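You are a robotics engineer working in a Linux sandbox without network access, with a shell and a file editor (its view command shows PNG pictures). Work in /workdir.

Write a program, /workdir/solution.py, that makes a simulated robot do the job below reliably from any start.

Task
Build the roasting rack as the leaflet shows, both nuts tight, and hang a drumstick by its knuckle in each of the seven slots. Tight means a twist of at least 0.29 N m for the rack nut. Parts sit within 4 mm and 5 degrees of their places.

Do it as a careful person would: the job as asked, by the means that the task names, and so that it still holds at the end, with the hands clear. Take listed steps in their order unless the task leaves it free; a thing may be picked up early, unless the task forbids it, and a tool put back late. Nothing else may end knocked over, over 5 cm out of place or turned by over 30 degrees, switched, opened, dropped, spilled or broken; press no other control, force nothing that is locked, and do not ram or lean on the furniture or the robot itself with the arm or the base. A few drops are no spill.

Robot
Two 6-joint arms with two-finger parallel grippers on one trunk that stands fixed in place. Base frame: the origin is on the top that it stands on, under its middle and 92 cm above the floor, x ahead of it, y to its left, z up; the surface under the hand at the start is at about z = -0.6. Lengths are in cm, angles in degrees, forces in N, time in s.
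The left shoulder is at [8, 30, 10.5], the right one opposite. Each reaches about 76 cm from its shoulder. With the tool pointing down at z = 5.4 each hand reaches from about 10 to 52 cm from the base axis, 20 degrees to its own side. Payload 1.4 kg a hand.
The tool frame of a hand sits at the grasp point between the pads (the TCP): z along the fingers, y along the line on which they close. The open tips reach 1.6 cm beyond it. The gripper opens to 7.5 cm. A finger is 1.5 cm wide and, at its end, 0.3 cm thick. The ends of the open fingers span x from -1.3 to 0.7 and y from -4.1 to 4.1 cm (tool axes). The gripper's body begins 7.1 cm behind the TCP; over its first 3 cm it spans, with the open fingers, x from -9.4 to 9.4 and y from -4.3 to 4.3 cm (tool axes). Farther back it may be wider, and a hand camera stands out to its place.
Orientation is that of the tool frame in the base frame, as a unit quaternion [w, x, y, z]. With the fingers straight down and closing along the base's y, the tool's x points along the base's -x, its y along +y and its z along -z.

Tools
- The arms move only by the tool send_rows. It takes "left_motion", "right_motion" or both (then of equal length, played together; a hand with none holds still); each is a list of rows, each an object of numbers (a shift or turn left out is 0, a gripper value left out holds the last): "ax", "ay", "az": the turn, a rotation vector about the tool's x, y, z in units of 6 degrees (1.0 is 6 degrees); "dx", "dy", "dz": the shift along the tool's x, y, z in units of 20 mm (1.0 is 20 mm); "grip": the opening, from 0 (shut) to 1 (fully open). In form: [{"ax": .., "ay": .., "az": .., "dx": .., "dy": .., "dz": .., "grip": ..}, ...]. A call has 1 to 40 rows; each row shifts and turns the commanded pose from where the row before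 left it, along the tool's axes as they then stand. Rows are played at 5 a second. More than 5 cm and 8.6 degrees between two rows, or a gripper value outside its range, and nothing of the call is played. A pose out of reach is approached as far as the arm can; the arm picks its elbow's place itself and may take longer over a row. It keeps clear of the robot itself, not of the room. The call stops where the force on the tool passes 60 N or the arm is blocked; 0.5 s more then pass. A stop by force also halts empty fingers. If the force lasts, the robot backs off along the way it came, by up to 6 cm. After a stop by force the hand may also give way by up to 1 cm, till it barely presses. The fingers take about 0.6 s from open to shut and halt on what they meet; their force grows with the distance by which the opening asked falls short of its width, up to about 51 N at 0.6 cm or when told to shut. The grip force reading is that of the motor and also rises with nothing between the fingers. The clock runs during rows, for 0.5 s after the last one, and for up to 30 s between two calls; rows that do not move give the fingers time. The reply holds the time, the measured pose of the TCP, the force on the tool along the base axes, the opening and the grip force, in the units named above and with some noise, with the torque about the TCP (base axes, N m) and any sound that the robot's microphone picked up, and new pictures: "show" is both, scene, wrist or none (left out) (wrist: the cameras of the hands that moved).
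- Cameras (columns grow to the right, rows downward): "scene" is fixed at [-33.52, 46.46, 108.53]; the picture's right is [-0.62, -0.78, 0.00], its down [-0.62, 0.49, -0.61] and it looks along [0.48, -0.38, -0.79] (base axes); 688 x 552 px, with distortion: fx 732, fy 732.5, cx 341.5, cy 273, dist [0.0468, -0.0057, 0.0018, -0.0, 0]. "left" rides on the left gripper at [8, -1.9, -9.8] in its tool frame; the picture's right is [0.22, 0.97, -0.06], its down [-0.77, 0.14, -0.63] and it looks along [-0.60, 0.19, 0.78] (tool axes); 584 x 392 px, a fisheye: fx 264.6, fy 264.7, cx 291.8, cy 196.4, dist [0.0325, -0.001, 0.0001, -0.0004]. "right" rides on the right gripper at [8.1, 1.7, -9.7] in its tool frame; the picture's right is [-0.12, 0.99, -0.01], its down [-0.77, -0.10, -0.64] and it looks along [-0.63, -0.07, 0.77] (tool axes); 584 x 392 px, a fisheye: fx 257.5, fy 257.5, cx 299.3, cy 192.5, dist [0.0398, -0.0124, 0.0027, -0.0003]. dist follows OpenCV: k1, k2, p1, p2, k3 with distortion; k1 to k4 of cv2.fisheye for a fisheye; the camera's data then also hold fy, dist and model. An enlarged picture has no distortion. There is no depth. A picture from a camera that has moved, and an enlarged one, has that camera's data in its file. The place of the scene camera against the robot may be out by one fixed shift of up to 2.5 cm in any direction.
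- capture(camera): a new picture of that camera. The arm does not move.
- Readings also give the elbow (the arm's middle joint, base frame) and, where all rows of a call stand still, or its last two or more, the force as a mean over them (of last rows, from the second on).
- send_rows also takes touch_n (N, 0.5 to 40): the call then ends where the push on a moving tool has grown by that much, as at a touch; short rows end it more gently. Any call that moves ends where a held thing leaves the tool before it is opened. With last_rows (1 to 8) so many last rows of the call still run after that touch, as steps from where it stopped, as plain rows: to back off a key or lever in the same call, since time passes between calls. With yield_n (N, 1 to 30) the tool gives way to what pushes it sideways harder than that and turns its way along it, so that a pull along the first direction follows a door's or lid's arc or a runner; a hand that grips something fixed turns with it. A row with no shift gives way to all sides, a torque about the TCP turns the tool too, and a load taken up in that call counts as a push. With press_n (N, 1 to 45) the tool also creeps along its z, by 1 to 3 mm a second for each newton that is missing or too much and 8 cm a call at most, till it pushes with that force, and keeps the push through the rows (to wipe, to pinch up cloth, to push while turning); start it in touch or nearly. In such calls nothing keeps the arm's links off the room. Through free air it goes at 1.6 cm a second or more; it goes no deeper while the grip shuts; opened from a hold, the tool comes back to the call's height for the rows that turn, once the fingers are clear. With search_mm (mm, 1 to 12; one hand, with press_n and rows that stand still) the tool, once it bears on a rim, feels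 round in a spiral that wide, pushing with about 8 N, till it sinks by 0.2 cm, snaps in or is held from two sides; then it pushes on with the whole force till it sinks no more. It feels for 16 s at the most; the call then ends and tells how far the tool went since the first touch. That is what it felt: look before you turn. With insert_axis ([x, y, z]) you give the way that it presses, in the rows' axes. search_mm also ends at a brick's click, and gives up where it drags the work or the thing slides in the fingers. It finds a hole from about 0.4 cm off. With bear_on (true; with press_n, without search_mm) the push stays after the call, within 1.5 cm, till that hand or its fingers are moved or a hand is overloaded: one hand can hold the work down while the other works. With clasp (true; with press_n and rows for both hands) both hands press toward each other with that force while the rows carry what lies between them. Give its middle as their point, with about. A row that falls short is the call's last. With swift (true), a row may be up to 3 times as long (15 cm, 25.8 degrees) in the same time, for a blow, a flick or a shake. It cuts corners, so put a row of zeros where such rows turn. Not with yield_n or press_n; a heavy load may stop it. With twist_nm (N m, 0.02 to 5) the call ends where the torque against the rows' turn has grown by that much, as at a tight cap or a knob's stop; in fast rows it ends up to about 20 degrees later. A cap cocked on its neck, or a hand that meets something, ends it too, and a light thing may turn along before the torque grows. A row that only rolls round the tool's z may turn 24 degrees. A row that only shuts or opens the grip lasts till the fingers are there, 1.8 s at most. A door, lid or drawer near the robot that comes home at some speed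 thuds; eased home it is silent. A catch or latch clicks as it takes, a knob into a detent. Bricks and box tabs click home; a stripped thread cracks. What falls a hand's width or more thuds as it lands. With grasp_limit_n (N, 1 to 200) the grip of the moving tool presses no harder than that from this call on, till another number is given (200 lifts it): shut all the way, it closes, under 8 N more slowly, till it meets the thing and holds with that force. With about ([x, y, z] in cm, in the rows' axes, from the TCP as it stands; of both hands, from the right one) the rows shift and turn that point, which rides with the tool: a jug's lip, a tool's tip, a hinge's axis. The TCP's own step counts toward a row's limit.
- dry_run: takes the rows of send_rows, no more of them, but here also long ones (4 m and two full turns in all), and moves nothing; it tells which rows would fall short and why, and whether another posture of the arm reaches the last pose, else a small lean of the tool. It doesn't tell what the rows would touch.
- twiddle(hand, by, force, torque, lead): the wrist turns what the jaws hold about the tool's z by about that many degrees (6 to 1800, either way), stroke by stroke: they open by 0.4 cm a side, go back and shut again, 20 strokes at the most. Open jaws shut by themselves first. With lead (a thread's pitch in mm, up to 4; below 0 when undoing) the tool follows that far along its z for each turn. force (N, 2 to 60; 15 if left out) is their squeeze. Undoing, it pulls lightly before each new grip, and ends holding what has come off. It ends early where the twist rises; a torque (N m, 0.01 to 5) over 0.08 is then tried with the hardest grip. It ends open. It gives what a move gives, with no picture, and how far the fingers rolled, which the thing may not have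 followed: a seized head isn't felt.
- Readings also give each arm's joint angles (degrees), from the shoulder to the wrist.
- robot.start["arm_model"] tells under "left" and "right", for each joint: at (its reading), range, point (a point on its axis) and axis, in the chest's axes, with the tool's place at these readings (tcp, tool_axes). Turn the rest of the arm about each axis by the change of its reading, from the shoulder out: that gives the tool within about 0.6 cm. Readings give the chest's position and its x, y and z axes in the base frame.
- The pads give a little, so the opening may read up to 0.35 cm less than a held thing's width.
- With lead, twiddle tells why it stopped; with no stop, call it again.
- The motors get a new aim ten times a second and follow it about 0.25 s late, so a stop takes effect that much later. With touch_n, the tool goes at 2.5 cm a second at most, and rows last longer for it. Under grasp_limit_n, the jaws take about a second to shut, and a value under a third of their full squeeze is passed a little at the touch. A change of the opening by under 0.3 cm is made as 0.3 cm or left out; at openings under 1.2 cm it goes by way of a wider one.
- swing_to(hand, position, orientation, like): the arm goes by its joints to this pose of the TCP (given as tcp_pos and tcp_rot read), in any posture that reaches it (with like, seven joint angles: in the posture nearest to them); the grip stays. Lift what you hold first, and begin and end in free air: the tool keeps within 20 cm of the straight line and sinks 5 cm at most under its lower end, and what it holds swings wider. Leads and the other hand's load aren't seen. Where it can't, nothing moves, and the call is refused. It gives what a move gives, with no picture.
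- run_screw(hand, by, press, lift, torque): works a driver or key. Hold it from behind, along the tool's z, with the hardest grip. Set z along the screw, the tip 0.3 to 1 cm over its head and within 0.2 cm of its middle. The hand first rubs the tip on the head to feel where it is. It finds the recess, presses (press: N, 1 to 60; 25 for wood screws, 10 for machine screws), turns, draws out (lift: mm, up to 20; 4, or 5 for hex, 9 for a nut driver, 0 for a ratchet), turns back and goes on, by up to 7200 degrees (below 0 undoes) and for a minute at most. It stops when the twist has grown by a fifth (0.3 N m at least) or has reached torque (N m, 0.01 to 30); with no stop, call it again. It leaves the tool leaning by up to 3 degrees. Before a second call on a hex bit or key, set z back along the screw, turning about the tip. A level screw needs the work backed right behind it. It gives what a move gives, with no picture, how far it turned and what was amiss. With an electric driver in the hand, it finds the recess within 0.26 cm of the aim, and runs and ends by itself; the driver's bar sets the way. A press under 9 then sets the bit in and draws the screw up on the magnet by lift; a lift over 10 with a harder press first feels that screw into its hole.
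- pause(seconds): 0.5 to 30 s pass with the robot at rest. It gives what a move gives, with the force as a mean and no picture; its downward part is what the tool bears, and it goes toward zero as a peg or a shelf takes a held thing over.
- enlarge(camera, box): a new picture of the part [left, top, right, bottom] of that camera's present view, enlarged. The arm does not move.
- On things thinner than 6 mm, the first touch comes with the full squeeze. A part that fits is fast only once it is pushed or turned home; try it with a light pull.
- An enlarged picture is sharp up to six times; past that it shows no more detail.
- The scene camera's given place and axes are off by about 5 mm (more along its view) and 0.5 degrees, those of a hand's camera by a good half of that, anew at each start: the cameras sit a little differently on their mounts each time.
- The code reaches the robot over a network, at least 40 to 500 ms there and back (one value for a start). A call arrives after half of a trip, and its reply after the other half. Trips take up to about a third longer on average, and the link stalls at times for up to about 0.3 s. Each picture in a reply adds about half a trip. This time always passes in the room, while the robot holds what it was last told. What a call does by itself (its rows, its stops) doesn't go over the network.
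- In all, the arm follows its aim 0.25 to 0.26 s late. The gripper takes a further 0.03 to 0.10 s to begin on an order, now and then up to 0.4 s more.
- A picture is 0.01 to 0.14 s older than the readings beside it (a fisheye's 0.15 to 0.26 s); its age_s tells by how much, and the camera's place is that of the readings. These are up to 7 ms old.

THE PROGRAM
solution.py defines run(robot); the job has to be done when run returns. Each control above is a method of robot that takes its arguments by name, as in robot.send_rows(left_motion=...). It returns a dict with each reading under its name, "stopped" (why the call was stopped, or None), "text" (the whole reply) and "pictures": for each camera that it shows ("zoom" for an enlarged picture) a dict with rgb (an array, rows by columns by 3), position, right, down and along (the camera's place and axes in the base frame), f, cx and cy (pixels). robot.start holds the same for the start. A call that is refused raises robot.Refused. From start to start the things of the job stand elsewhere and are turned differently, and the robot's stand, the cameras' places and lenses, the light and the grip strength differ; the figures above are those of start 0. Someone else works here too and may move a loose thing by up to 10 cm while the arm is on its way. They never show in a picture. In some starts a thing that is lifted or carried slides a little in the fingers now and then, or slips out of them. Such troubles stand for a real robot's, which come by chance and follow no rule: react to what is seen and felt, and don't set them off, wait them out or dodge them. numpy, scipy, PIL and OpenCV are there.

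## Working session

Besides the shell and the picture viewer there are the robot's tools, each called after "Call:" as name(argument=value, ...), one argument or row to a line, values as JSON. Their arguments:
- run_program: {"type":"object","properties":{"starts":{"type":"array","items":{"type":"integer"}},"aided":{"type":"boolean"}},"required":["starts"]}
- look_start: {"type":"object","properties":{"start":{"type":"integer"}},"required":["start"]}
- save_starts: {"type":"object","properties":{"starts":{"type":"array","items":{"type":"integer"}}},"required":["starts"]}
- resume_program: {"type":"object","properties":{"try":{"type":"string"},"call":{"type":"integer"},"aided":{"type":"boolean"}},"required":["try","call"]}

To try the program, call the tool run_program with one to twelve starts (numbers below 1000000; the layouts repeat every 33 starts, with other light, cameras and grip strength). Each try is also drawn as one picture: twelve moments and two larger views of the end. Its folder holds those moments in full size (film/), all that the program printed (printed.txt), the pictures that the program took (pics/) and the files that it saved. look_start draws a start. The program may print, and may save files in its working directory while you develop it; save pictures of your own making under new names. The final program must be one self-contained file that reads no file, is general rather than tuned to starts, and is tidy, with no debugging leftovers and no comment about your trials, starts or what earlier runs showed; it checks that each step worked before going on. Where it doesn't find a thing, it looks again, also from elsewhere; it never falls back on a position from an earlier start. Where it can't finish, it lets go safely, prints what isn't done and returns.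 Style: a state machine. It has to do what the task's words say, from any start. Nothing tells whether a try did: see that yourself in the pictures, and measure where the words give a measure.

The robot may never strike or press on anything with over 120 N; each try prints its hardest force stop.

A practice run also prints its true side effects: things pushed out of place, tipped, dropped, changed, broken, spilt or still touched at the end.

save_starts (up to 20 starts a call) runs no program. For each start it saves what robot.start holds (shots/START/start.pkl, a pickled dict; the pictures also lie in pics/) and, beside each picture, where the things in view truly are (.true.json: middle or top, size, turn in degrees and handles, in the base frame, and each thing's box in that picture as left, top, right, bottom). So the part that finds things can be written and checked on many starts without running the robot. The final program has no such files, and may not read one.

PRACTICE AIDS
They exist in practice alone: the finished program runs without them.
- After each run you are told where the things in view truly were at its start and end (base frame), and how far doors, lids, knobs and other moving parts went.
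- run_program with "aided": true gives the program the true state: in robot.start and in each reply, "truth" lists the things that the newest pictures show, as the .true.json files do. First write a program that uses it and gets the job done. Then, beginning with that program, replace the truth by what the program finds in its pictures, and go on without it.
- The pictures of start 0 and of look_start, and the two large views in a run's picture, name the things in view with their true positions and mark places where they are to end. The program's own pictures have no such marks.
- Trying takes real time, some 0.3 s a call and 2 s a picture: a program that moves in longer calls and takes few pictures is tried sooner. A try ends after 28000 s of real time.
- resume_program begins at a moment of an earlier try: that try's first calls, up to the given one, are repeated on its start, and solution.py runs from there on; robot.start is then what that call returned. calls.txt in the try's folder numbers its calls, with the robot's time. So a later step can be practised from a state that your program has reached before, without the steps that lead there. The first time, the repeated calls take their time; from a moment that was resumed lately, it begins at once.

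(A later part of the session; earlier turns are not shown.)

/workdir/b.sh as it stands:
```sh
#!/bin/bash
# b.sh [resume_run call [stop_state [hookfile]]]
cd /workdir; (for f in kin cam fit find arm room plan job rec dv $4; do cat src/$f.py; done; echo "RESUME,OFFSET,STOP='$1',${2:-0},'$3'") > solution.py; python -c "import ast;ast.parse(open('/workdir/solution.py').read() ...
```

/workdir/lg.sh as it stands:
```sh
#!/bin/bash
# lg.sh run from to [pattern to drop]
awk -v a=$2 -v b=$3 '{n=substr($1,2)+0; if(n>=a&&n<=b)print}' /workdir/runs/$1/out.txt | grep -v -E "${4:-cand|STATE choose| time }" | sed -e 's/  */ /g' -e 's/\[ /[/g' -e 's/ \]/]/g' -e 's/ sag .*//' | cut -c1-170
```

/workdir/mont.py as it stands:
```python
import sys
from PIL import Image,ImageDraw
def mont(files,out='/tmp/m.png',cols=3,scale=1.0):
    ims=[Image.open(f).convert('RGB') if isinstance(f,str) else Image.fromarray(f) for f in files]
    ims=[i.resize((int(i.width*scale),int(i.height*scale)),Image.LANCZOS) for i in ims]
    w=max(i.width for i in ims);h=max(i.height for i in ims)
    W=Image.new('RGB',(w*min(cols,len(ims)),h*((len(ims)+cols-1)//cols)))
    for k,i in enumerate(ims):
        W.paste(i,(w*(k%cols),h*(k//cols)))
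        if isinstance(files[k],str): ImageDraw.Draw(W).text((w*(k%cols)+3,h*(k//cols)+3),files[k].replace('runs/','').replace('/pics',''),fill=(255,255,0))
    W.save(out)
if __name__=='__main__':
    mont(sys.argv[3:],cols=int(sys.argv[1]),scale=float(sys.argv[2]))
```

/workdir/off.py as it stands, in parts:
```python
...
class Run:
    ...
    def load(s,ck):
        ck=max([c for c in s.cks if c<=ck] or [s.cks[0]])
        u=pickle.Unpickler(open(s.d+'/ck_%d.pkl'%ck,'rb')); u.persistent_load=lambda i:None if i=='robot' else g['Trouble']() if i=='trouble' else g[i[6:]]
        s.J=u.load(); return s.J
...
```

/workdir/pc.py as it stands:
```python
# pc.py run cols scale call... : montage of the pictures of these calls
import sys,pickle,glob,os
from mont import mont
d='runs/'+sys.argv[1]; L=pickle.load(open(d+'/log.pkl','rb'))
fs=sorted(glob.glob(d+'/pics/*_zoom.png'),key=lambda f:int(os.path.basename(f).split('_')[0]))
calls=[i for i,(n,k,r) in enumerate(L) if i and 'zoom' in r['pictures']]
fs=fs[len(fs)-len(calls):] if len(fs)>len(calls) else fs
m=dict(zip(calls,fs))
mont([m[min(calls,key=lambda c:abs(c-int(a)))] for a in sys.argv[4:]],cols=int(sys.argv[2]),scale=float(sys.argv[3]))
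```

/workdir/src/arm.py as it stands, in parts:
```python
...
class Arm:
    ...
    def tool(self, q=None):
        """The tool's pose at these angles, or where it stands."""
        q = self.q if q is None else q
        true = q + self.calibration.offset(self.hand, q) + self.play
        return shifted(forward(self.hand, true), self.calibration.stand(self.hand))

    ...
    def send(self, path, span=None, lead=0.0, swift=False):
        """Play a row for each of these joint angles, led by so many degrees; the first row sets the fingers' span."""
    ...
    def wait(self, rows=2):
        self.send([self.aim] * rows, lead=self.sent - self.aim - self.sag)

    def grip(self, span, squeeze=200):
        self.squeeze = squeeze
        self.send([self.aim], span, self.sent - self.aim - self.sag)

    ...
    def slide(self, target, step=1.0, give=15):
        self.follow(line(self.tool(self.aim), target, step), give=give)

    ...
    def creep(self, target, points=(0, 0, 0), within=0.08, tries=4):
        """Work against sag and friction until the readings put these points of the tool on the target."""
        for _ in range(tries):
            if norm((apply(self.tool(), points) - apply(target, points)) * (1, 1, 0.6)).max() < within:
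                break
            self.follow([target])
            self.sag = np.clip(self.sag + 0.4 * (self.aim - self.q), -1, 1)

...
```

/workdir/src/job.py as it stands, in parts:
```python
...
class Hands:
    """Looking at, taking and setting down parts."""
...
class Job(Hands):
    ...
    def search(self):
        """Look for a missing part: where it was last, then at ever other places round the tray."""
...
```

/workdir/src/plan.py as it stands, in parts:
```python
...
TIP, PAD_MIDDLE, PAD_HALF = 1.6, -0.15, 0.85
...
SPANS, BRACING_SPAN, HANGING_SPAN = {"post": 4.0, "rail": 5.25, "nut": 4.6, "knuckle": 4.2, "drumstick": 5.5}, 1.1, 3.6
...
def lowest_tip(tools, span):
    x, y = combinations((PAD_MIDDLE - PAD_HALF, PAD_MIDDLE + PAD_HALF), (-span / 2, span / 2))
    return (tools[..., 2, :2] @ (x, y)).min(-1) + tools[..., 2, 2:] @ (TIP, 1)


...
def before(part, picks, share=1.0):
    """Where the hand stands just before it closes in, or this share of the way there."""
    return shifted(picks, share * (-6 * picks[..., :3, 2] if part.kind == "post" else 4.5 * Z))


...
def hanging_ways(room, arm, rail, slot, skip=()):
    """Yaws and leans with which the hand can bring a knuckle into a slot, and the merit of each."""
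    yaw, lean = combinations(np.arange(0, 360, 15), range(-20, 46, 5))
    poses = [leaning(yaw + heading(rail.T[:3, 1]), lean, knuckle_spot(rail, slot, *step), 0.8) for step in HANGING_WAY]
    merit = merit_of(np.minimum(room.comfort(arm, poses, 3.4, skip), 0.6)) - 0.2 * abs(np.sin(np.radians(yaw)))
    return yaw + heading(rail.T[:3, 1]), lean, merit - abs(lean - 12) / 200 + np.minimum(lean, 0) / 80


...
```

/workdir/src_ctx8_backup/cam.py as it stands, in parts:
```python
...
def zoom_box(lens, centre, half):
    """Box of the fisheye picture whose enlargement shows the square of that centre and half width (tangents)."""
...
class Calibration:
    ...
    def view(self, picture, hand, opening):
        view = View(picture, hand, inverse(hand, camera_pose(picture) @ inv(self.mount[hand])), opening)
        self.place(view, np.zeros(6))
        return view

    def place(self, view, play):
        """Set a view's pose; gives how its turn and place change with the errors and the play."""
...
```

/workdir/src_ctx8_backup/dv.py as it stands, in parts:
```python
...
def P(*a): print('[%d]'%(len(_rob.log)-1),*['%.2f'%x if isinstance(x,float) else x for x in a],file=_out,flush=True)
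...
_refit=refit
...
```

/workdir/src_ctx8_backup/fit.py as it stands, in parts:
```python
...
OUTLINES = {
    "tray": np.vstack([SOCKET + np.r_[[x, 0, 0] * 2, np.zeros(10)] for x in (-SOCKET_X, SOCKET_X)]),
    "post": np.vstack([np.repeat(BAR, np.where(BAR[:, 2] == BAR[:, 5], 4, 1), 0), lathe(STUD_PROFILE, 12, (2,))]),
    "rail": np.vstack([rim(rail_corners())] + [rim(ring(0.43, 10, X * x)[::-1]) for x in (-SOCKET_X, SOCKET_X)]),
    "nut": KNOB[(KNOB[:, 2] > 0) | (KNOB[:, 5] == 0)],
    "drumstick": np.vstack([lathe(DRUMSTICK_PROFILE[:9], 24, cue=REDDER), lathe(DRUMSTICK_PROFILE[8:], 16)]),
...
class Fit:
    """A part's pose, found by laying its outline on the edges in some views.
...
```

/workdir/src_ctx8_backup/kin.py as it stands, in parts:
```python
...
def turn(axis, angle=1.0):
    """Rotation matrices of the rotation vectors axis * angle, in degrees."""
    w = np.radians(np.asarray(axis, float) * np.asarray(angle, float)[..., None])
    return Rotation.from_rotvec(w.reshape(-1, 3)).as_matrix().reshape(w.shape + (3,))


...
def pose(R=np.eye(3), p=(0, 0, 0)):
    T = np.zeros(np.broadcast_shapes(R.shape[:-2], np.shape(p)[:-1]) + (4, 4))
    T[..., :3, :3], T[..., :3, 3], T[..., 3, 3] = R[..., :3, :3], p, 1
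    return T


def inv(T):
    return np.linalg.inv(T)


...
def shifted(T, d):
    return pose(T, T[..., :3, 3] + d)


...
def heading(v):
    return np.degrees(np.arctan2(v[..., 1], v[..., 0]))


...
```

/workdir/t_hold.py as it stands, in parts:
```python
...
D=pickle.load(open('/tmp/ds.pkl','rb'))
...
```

```bash
cd /workdir && cat > src/h4.py <<'E'
def HOOK(J):
    plain=Hands.let_go
    def let_go(self,arm,place):
        if arm.by!='knuckle' or arm.load.seat is None: return plain(self,arm,place)
        part,part.T=arm.load,place; slot=part.seat; box=zoom_box(arm.lens,(0,-.55),.62); g=J.rail.T; last=[2.0]
        def snap(tag,k):
            V=[]
            for _ in range(k):
                r=_rob.enlarge(camera=arm.hand,box=box); V.append(r['pictures']['zoom'])
            return tag,arm.opening,V
        def tell(tag,o,V):
            out=[]
            for p in V:
                v=J.calibration.view(p,arm.hand,o); J.calibration.place(v,arm.play); ks=[]
                for y in (1.3,1.7,2.1,2.5):
                    g0=g@pose(p=np.array([slot[0],slot[1]*y,0])*J.scale)
                    ks.append(Fit(OUTLINES['knuckle'],[v],g0,J.scale,g0,(.15,.3,.02,1,1,0)))
                out.append((inv(g)@max(ks,key=lambda k:k.merit).T)[:2,3]/J.scale-(slot[0],0))
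            f=_refit(OUTLINES['rail'],[v],g,J.scale,pose(p=place[:3,3]),(.25,.25,.02,.1,.1,.2)); r=(inv(g)@f.T)[:2,3]/J.scale
            out=np.array(out)-r
            P(tag,'x %.2f'%out[-1,0],'y',out[:,1],'rail',r); return out[-1]
        arm.send([arm.q]); home=arm.tool()
        def trial(tag):
            arm.send([arm.q]); arm.grip(HANGING_SPAN*self.scale,5); S=snap(tag,5); arm.grip(0,3); at=tell(*S); P('   shut',arm.opening,arm.grip_force); return at
        def back(at,x=0,y=1.7,yaw=0,push=0):
            T=arm.tool(); kn=J.rail.at(slot[0]+at[0],at[1],0)[:3,3]
            G=shifted(pose(p=kn)@pose(turn(Z,yaw))@pose(p=-kn)@T,g[:3,:2]@(np.array([x,slot[1]*y])-at)*J.scale); G[2,3]=home[2,3]
            arm.slide(shifted(T,.3*Z),.3); arm.slide(shifted(G,.3*Z),.3)
            if push: arm.slide(shifted(G,.3*Z-slot[1]*push*g[:3,1]),.2); arm.wait(8); P('   pushed',(inv(g)@arm.tool())[1,3]-(inv(g)@G)[1,3],arm.force); return
            arm.creep(shifted(G,.15*Z))
        at=trial('first')
        back(at); at=trial('again')
        back(at,yaw=15); at=trial('yaw15')
        back(at,x=.2,yaw=-7); at=trial('side')
        back(at,yaw=-8); at=trial('again')
        back(at,push=1.0); at=trial('push1')
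        back(at,push=1.0); at=trial('push2')
        back(at,push=1.0); at=trial('push3')
        back(at,y=2.0); at=trial('again')
        arm.grip(HANGING_SPAN*self.scale,5); arm.load=None; tell(*snap('end',8))
        arm.slide(before(part,arm.tool()),.7,give=40)
        raise KeyboardInterrupt
    Hands.let_go=let_go
E
./b.sh 031_start83 775 '' h4
```

```text
(no output)
```

Call:
resume_program(
  try="031_start83",
  call=775,
)

```text
start 83: the program ran to its end; ended at 1779 s after 162 calls; force stops 0; side effects: none; picture: runs/033_start83/film.png
truly, at the start (base frame, cm): drip tray middle [19.8, -14.3, 0.6], turned -79.0 degrees; rack post middle [33.3, -1.9, 7.1], turned 93.0 degrees; rack post middle [34.4, -24.0, 7.1], turned 93.0 degrees; slotted rail middle [41.1, -12.8, 1.2], turned 92.0 degrees; chicken drumstick middle [15.7, 8.1, 1.5], turned 4.0 degrees; chicken drumstick middle [22.1, 10.1, 1.5], turned 11.0 degrees; chicken drumstick middle [30.0, 13.1, 1.5], turned -174.0 degrees; chicken drumstick middle [21.5, -42.5, 1.5], turned -175.0 degrees; chicken drumstick middle [32.3, -41.8, 1.5], turned -151.0 degrees; chicken drumstick middle [37.5, -39.2, 1.5], turned 36.0 degrees; chicken drumstick middle [47.3, -38.7, 1.5], turned 1.0 degrees; rack nut middle [35.2, -6.3, 0.7], turned 158.0 degrees; rack nut middle [35.6, -17.5, 0.7], turned 39.0 degrees; kettle middle [31.9, 35.2, 10.5], turned -77.0 degrees; kettle lid middle [31.4, 37.9, 20.6], turned to -0.0 degrees (shut 0.0, open 82.0); long chicken board middle [34.4, -41.0, -0.5], turned -87.0 degrees
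truly, at the end (base frame, cm): drip tray middle [19.7, -14.4, 0.6], turned -80.0 degrees; rack post middle [17.4, -3.1, 6.7], turned 100.0 degrees; rack post middle [21.6, -25.8, 6.7], turned 101.0 degrees; slotted rail middle [19.2, -14.5, 12.6], turned -79.0 degrees; chicken drumstick middle [15.7, 8.1, 1.5], turned 4.0 degrees; chicken drumstick middle [22.1, 10.1, 1.5], turned 11.0 degrees; chicken drumstick middle [30.0, 13.1, 1.5], turned -174.0 degrees; chicken drumstick middle [21.5, -42.5, 1.5], turned -175.0 degrees; chicken drumstick middle [32.3, -41.8, 1.5], turned -151.0 degrees; chicken drumstick middle [18.1, -23.3, 8.2], turned 115.0 degrees; chicken drumstick middle [4.0, -9.6, 0.7], turned 93.0 degrees; rack nut middle [21.4, -25.9, 13.6], turned -102.0 degrees; rack nut middle [17.2, -3.1, 13.6], turned 30.0 degrees; kettle lid middle [31.4, 37.9, 20.6], turned to -0.0 degrees (shut 0.0, open 82.0); kettle middle [31.9, 35.2, 10.5], turned -77.0 degrees; kettle switch middle [23.0, 30.8, 2.9], turned to 0.0 degrees (shut 0.0, open 14.0)
truly, parts that move: kettle lid turns from 0 (shut) to 82 (open) degrees: -0 at the start, -0 to -0 on the way, -0 at the end; kettle switch turns from 0 (shut) to 14 (open) degrees: 0 at the start, 0 to 0 on the way, 0 at the end; front left burner knob turns from 0 (shut) to 180 (open) degrees: 0 at the start, 0 to 0 on the way, 0 at the end
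hang_drumstick: stopped in row 1 (right hand): the held thing left the tool; the commanded pose is now the measured one
hang_drumstick: stopped in row 2 (right hand): the held thing left the tool; the commanded pose is now the measured one
Not done: 7 of 7 drumstick(s)
```

```bash
cd /workdir; ./lg.sh 033_start83 0 400 'cand|STATE| time |miss|fit|upright' | cut -c1-120; grep -A8 Traceback runs/033_start83/out.txt
```

```text
[0] fetch knuckle [45.36 -44.86 1.96] right 1.19 z [0. -0. -1.]
[12] open 0.06 2.30
[28] slid [0.12 -0.02 0.18]
[31] held 2.14 1.03 tip 0.42 [0.11 -0.04 0.65] at [0.02 -1.46 0.85]
[40] first x -0.03 y [-1.77 -1.85 -1.92 -1.99 -2.05] rail [-0.04 0.09]
[40] shut 2.04 2.90
[43] TROUBLE hang_drumstick stopped in row 1 (right hand): the held thing left the tool; the commanded pose is now the m
[57] adopt drumstick [-0.56 -9.2 1.11] [-0.99 -0. -0.11] 0.47 0.79
[57] fetch knuckle [38.08 -44.08 1.97] right 1.13 z [-0. 0. -1.]
[66] open 0.08 1.20
[82] slid [0.07 0.03 0.]
[84] held 2.06 0.69 tip 0.42 [-0.07 -0.07 0.91] at [-0.03 -1.65 0.73]
[93] first x 0.04 y [-1.96 -2.02 -2.09 -2.16 -2.24] rail [-0.14 -0.02]
[93] shut 1.64 2.10
[96] TROUBLE hang_drumstick stopped in row 2 (right hand): the held thing left the tool; the commanded pose is now the m
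```

```bash
cd /workdir && python pc.py 032_start83 4 0.58 37 39 40 41 44 48 104 112; python - <<'E'
import pickle
for n,cs in (('032_start83',range(34,42)),):
    L=pickle.load(open('/workdir/runs/%s/log.pkl'%n,'rb'))
    for c in cs: print(c,L[c][0],L[c][2].get('clock'),L[c][2].get('wall'))
E
sed -n '812,818p' runs/032_start83/calls.txt | tr '\n' ';'
```

```text
34 enlarge None 0.8435385227203369
35 enlarge None 0.9242966175079346
36 send_rows 1378.2 0.8979623317718506
37 enlarge None 0.7399477958679199
38 send_rows 1379.6 1.2192223072052002
39 enlarge None 0.8804926872253418
40 enlarge None 1.0950770378112793
41 enlarge None 1.1294152736663818
812 1378.5 s enlarge;813 1379.6 s send_rows;814 1379.9 s enlarge;815 1380.3 s enlarge;816 1380.7 s enlarge;817 1381.2 s enlarge;818 1381.6 s enlarge;
```

View /tmp/m.png

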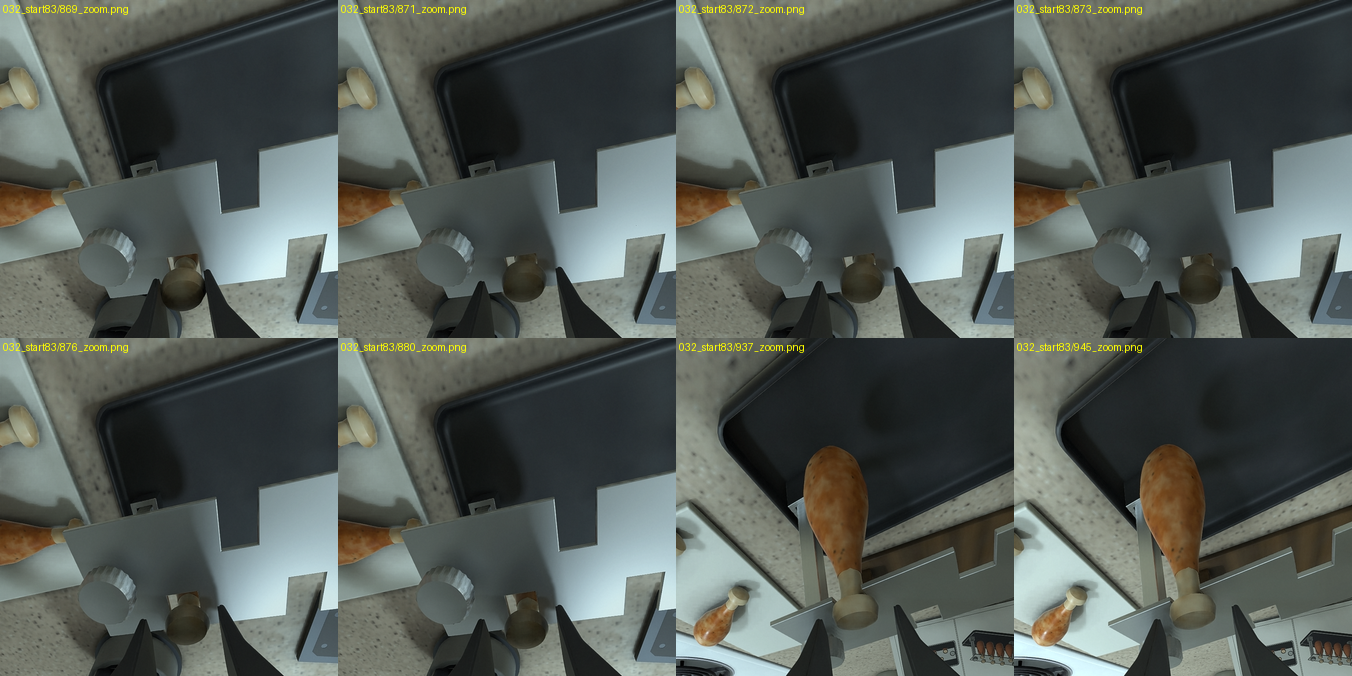

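```bash
cd /workdir && python - <<'E'
s=open('src/h4.py').read()
s=s.replace("def HOOK(J):\n","_hw=hanging_ways\ndef hanging_ways(room,arm,rail,slot,skip=()):\n    y,l,m=_hw(room,arm,rail,slot,skip); return y,l,m-2*(np.cos(np.radians(y-heading(rail.T[:3,1])))<0)\ndef HOOK(J):\n")
s=s.replace("S=snap(tag,5); arm.grip(0,3);","S=snap(tag,5); at=tell(S[0]+' quick',0,S[2][-1:]); now=(inv(g)@arm.tool()@(PAD_MIDDLE,0,TIP-.3,1))[1]/J.scale; arm.slide(shifted(arm.tool(),(at[1]+.2*slot[1]-now)*g[:3,1]),2); arm.grip(0,4);")
s=s.replace("            arm.slide(shifted(T,.3*Z),.3); arm.slide(shifted(G,.3*Z),.3)\n","            G[2,3]+=.25-lowest_tip(inv(g)@home,3); arm.slide(G,.3)\n").replace("shifted(G,.3*Z-slot[1]","shifted(G,-slot[1]").replace("arm.creep(shifted(G,.15*Z))","arm.creep(G,within=.15,tries=2)")
s=s.replace("P(tag,'x","'quick' in tag or P(tag,'x").replace("(1.3,1.7,2.1,2.5)","(1.4,1.9,2.4)")
s=s.replace("    Hands.let_go=let_go","    def guarded(self,arm,place):\n        try: let_go(self,arm,place)\n        except Trouble as t: P('T',t); raise KeyboardInterrupt\n    Hands.let_go=guarded")
open('src/h4.py','w').write(s)
E
./b.sh 031_start83 775 '' h4
```

```text
(no output)
```

Call:
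resume_program(
  try="031_start83",
  call=775,
)

```text
start 83: the program ran to its end; ended at 1495 s after 147 calls; force stops 0; side effects: none; picture: runs/034_start83/film.png
truly, at the start (base frame, cm): drip tray middle [19.8, -14.3, 0.6], turned -79.0 degrees; rack post middle [33.3, -1.9, 7.1], turned 93.0 degrees; rack post middle [34.4, -24.0, 7.1], turned 93.0 degrees; slotted rail middle [41.1, -12.8, 1.2], turned 92.0 degrees; chicken drumstick middle [15.7, 8.1, 1.5], turned 4.0 degrees; chicken drumstick middle [22.1, 10.1, 1.5], turned 11.0 degrees; chicken drumstick middle [30.0, 13.1, 1.5], turned -174.0 degrees; chicken drumstick middle [21.5, -42.5, 1.5], turned -175.0 degrees; chicken drumstick middle [32.3, -41.8, 1.5], turned -151.0 degrees; chicken drumstick middle [37.5, -39.2, 1.5], turned 36.0 degrees; chicken drumstick middle [47.3, -38.7, 1.5], turned 1.0 degrees; rack nut middle [35.2, -6.3, 0.7], turned 158.0 degrees; rack nut middle [35.6, -17.5, 0.7], turned 39.0 degrees; kettle middle [31.9, 35.2, 10.5], turned -77.0 degrees; kettle lid middle [31.4, 37.9, 20.6], turned to -0.0 degrees (shut 0.0, open 82.0); long chicken board middle [34.4, -41.0, -0.5], turned -87.0 degrees
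truly, at the end (base frame, cm): drip tray middle [19.7, -14.4, 0.6], turned -80.0 degrees; rack post middle [17.7, -3.0, 6.7], turned 100.0 degrees; rack post middle [21.9, -25.8, 6.7], turned 100.0 degrees; slotted rail middle [19.8, -14.4, 12.6], turned -80.0 degrees; chicken drumstick middle [15.7, 8.1, 1.5], turned 4.0 degrees; chicken drumstick middle [22.1, 10.1, 1.5], turned 11.0 degrees; chicken drumstick middle [30.0, 13.1, 1.5], turned -174.0 degrees; chicken drumstick middle [21.5, -42.5, 1.5], turned -175.0 degrees; chicken drumstick middle [32.3, -41.9, 1.5], turned -151.0 degrees; chicken drumstick middle [37.5, -39.2, 1.5], turned 36.0 degrees; chicken drumstick middle [16.6, -6.5, 8.4], turned 115.0 degrees; rack nut middle [22.0, -25.8, 13.6], turned -102.0 degrees; rack nut middle [17.8, -3.0, 13.6], turned 30.0 degrees; kettle lid middle [31.4, 37.9, 20.6], turned to -0.0 degrees (shut 0.0, open 82.0); kettle middle [31.9, 35.2, 10.5], turned -77.0 degrees; short chicken board middle [21.5, 10.7, -0.5], turned -77.0 degrees
truly, parts that move: kettle lid turns from 0 (shut) to 82 (open) degrees: -0 at the start, -0 to -0 on the way, -0 at the end; kettle switch turns from 0 (shut) to 14 (open) degrees: 0 at the start, 0 to 0 on the way, 0 at the end; front left burner knob turns from 0 (shut) to 180 (open) degrees: 0 at the start, 0 to 0 on the way, 0 at the end
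```

```bash
cd /workdir; ./lg.sh 034_start83 0 400 'cand|STATE| time |miss|fit|upright' | cut -c1-120; grep -A8 Traceback runs/034_start83/out.txt
```

```text
[0] fetch knuckle [45.36 -44.86 1.96] right 1.19 z [0. -0. -1.]
[13] open 0.06 2.00
[30] slid [-0.1 0.18 0.07]
[33] held 2.14 0.90 tip 0.51 [0.06 -0.04 0.59] at [-0.13 -1.7 1.04]
[43] first x -0.03 y [-1.93 -1.99 -2.06 -2.13 -2.19] rail [-0.06 0.02]
[43] shut 1.95 4.90
[55] again x -0.01 y [-2.61 -2.61 -2.61 -2.62 -2.61] rail [-0. 0.06]
[55] shut 1.95 5.60
[67] yaw15 x -0.03 y [-2.25 -2.25 -2.25 -2.25 -2.25] rail [-0.03 0.1]
[67] shut 2.08 6.30
[77] side x -0.04 y [-1.89 -1.88 -1.88 -1.88 -1.88] rail [-0.01 0.02]
[77] shut 2.08 5.30
[89] again x -0.00 y [-1.75 -1.75 -1.75 -1.75 -1.75] rail [-0.06 0.09]
[89] shut 2.08 6.00
[92] pushed 0.61 [-1.98 -1.63 -0.14]
[101] push1 x 0.08 y [-1.59 -1.59 -1.59 -1.59 -1.59] rail [-0.13 0.37]
[101] shut 2.08 6.00
[104] pushed 0.56 [-1.99 -1.1 -0.11]
[113] push2 x -0.05 y [-1.6 -1.6 -1.6 -1.6 -1.6] rail [0. 0.5]
[113] shut 2.08 6.40
[116] pushed 0.55 [-2.23 -1.75 -0.25]
[125] push3 x -0.04 y [-1.62 -1.62 -1.62 -1.61 -1.62] rail [-0.02 0.52]
[125] shut 2.08 4.90
[137] again x -0.03 y [-1.67 -1.67 -1.67 -1.67 -1.67] rail [-0.1 0.33]
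[137] shut 1.53 5.20
[146] end x -0.05 y [-1.55 -1.55 -1.55 -1.55 -1.55 -1.55 -1.55 -1.55] rail [-0.07 0.35]
```

```bash
cd /workdir; grep -l "STATE reseat" runs/0[23]*/out.txt; grep -n "STATE reseat" runs/030_start55/out.txt; awk '/seen drum|STATE reseat|hung|held/' runs/030_start55/out.txt | tail -18 | cut -c1-100
```

```text
runs/026_start56/out.txt
runs/026_start57/out.txt
runs/026_start58/out.txt
runs/030_start44/out.txt
runs/030_start55/out.txt
runs/030_start60/out.txt
runs/031_start75/out.txt
runs/031_start78/out.txt
543:[1128] STATE reseat_drumstick
577:[1165] STATE reseat_drumstick
[1150] hung (-2.9, -1) [ 0.05 -1.61 -0.  ]
[1165] seen drumstick (8.7, -1) [ 8.68 -1.95  0.02]
[1165] seen drumstick (-5.8, 1) [-5.79  2.15 -0.13]
[1165] seen drumstick (-8.7, -1) [-8.81 -2.04 -0.03]
[1165] seen drumstick (0.0, 1) [ 0.04  1.78 -0.16]
[1165] seen drumstick (-2.9, -1) [-2.87 -1.67  0.03]
[1165] seen drumstick (5.8, 1) [ 5.82  1.74 -0.08]
[1165] seen drumstick (2.9, -1) [ 2.91 -2.53  0.04]
[1165] STATE reseat_drumstick
[1180] held 2.23 0.40 tip 0.57 [-0.12  0.02  1.43] at [-0.03 -1.63  0.39]
[1185] hung (2.9, -1) [ 0.03 -1.64 -0.  ]
[1198] seen drumstick (8.7, -1) [ 8.73 -2.01  0.06]
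[1198] seen drumstick (-5.8, 1) [-5.75  2.17 -0.17]
[1198] seen drumstick (-8.7, -1) [-8.79 -2.05  0.  ]
[1198] seen drumstick (0.0, 1) [ 0.08  1.81 -0.21]
[1198] seen drumstick (-2.9, -1) [-2.84 -1.65 -0.03]
[1198] seen drumstick (5.8, 1) [ 5.89  1.75 -0.15]
[1198] seen drumstick (2.9, -1) [ 2.96 -1.66 -0.01]
```

```bash
cd /workdir && python - <<'E'
import re
for n in '030_start44 030_start55 030_start60 031_start75 031_start78'.split():
    t=open('runs/%s/out.txt'%n).read(); D={}
    for m in re.finditer(r'\[(\d+)\] seen drumstick \((.*?), (.*?)\) \[\s*(\S+)\s+(\S+)',t): D.setdefault(m[1],{})[(int(m[3]),float(m[2]))]=m[5]
    print(n,[m[0] for m in re.finditer(r'\[(\d+)\] hung \(.*?\)',t)][7:])
    for c,d in D.items(): print('  ',c,[d[k] for k in sorted(d)])
E
```

```text
030_start44 ['[987] hung (-5.8, 1)']
   963 ['-1.78', '-1.82', '-2.02', '-1.9', '2.21', '2.', '1.91']
   1002 ['-1.78', '-1.82', '-1.97', '-1.85', '1.99', '2.02', '1.96']
030_start55 ['[1150] hung (-2.9, -1)', '[1185] hung (2.9, -1)']
   1128 ['-2.07', '-2.68', '-2.44', '-1.8', '2.22', '1.79', '1.92']
   1165 ['-2.04', '-1.67', '-2.53', '-1.95', '2.15', '1.78', '1.74']
   1198 ['-2.05', '-1.65', '-1.66', '-2.01', '2.17', '1.81', '1.75']
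030_start60 ['[965] hung (-5.8, 1)', '[1001] hung (-5.8, 1)', '[1036] hung (5.8, 1)']
   943 ['-2.05', '-1.77', '-1.89', '-1.68', '2.33', '2.13', '2.32']
   978 ['-2.06', '-1.78', '-1.92', '-1.71', '2.35', '2.13', '2.29']
   1015 ['-2.07', '-1.78', '-1.94', '-1.69', '1.94', '2.13', '2.26']
   1049 ['-2.06', '-1.76', '-1.92', '-1.68', '1.93', '2.12', '2.17']
031_start75 ['[1096] hung (-2.9, -1)']
   1078 ['-1.92', '-2.19', '-1.76', '-1.75', '1.78', '1.87', '1.87']
   1111 ['-1.91', '-1.67', '-1.78', '-1.77', '1.82', '1.87', '1.86']
031_start78 ['[809] hung (-5.8, 1)']
   792 ['-1.64', '-1.96', '-1.98', '-1.92', '2.32', '1.86', '2.14']
   823 ['-1.64', '-1.97', '-1.97', '-1.91', '2.19', '1.86', '2.13']
```

```bash
cd /workdir && python - <<'E'
import re,glob,collections
for st in ('stand_post','lay_rail','fit_nut'):
    C=collections.Counter(); blocked=[]; sunk=[]; drift=[]
    for d in sorted(glob.glob('runs/03[01]*')):
        cur=None;seq=[];above=None
        for l in open(d+'/out.txt').read().splitlines()+['[0] STATE end']:
            if '] STATE' in l:
                if cur==st and seq:
                    C[len(seq)]+=1; blocked+=[max(s[2::3]) for s in seq[:-1]]; sunk.append(max(seq[-1][2::3]))
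                cur=l.split()[-1]; seq=[]
            elif cur==st and re.search(r'\] (below|circled|above)',l):
                v=[float(x) for x in re.findall(r'-?\d+\.\d*',l.split(']')[1])]
                if 'above' in l: above=v; continue
                seq.append(v)
                if 'below' in l: drift.append((v[0]-above[0],v[1]-above[1]))
    import numpy as np
    print(st,sorted(C.items()),'blocked',np.percentile(blocked,[0,10,50,100]) if blocked else '', 'sunk',np.percentile(sunk,[0,50,90,100]),'drift',np.percentile(np.hypot(*np.array(drift).T),[50,90,100]).round(2))
E
grep -n "SOCKET_TOP\|SOCKET_FLOOR\|POST_LENGTH" src/fit.py | head -3; sed -n '/^def refit/,/^$/p' src/fit.py; sed -n '/    def whim/,/^$/p;/    def overlap/,/^$/p' src/room.py
```

```text
stand_post [(1, 14), (2, 16), (3, 3), (5, 1), (6, 2), (11, 1), (20, 5)] blocked [-0.47 -0.42 -0.31 -0.09] sunk [-1.21 -0.7  -0.52 -0.31] drift [0.14 0.28 0.52]
lay_rail [(1, 10), (2, 2), (3, 3), (4, 2), (7, 1), (11, 1)] blocked [-0.31  -0.231 -0.19  -0.11 ] sunk [-0.82  -0.49  -0.338 -0.29 ] drift [0.22 0.38 0.57]
fit_nut [(1, 28), (2, 3), (3, 1), (4, 2), (5, 1), (6, 1), (7, 1)] blocked [-0.46  -0.445 -0.33   0.1  ] sunk [-0.67  -0.49  -0.416 -0.37 ] drift [0.11 0.25 0.35]
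7:SOCKET_X, SOCKET_TOP, SOCKET_FLOOR = 12.1, 3.0, 0.4
8:POST_WIDTH, POST_SHOULDER, POST_LENGTH = 1.2, 13.5, 15.1
58:STUD_PROFILE = ((POST_SHOULDER + RAIL_THICKNESS, 0.3), (POST_LENGTH - 0.15, 0.3), (POST_LENGTH, 0.2), (POST_LENGTH, 0))
def refit(outline, views, guess, scale, frame, spread, wider=4):
    """A fit near the guess or, where that is clearly better, so many times farther from it."""
    near = Fit(outline, views, guess, scale, frame, spread)
    if near.support > 0.85:
        return near
    far = Fit(outline, views, guess, scale, frame, np.multiply(spread, wider))
    far = Fit(outline, views, far.T, scale, frame, spread)
    return far if far.support > near.support + 0.1 else near
    def whim(self, part, shape=None):
        """Chance terms for the merits of plans, so that a part with which things went wrong is tried in other ways."""
        return self.random.normal(0, 0.12 * min(part.failures, 4), shape)

    def overlap(self, part, T, skip):
        return -self.to_parts(apply(T, part.balls[:, :3]), part.balls[:, 3], [part, *skip]).min()
```

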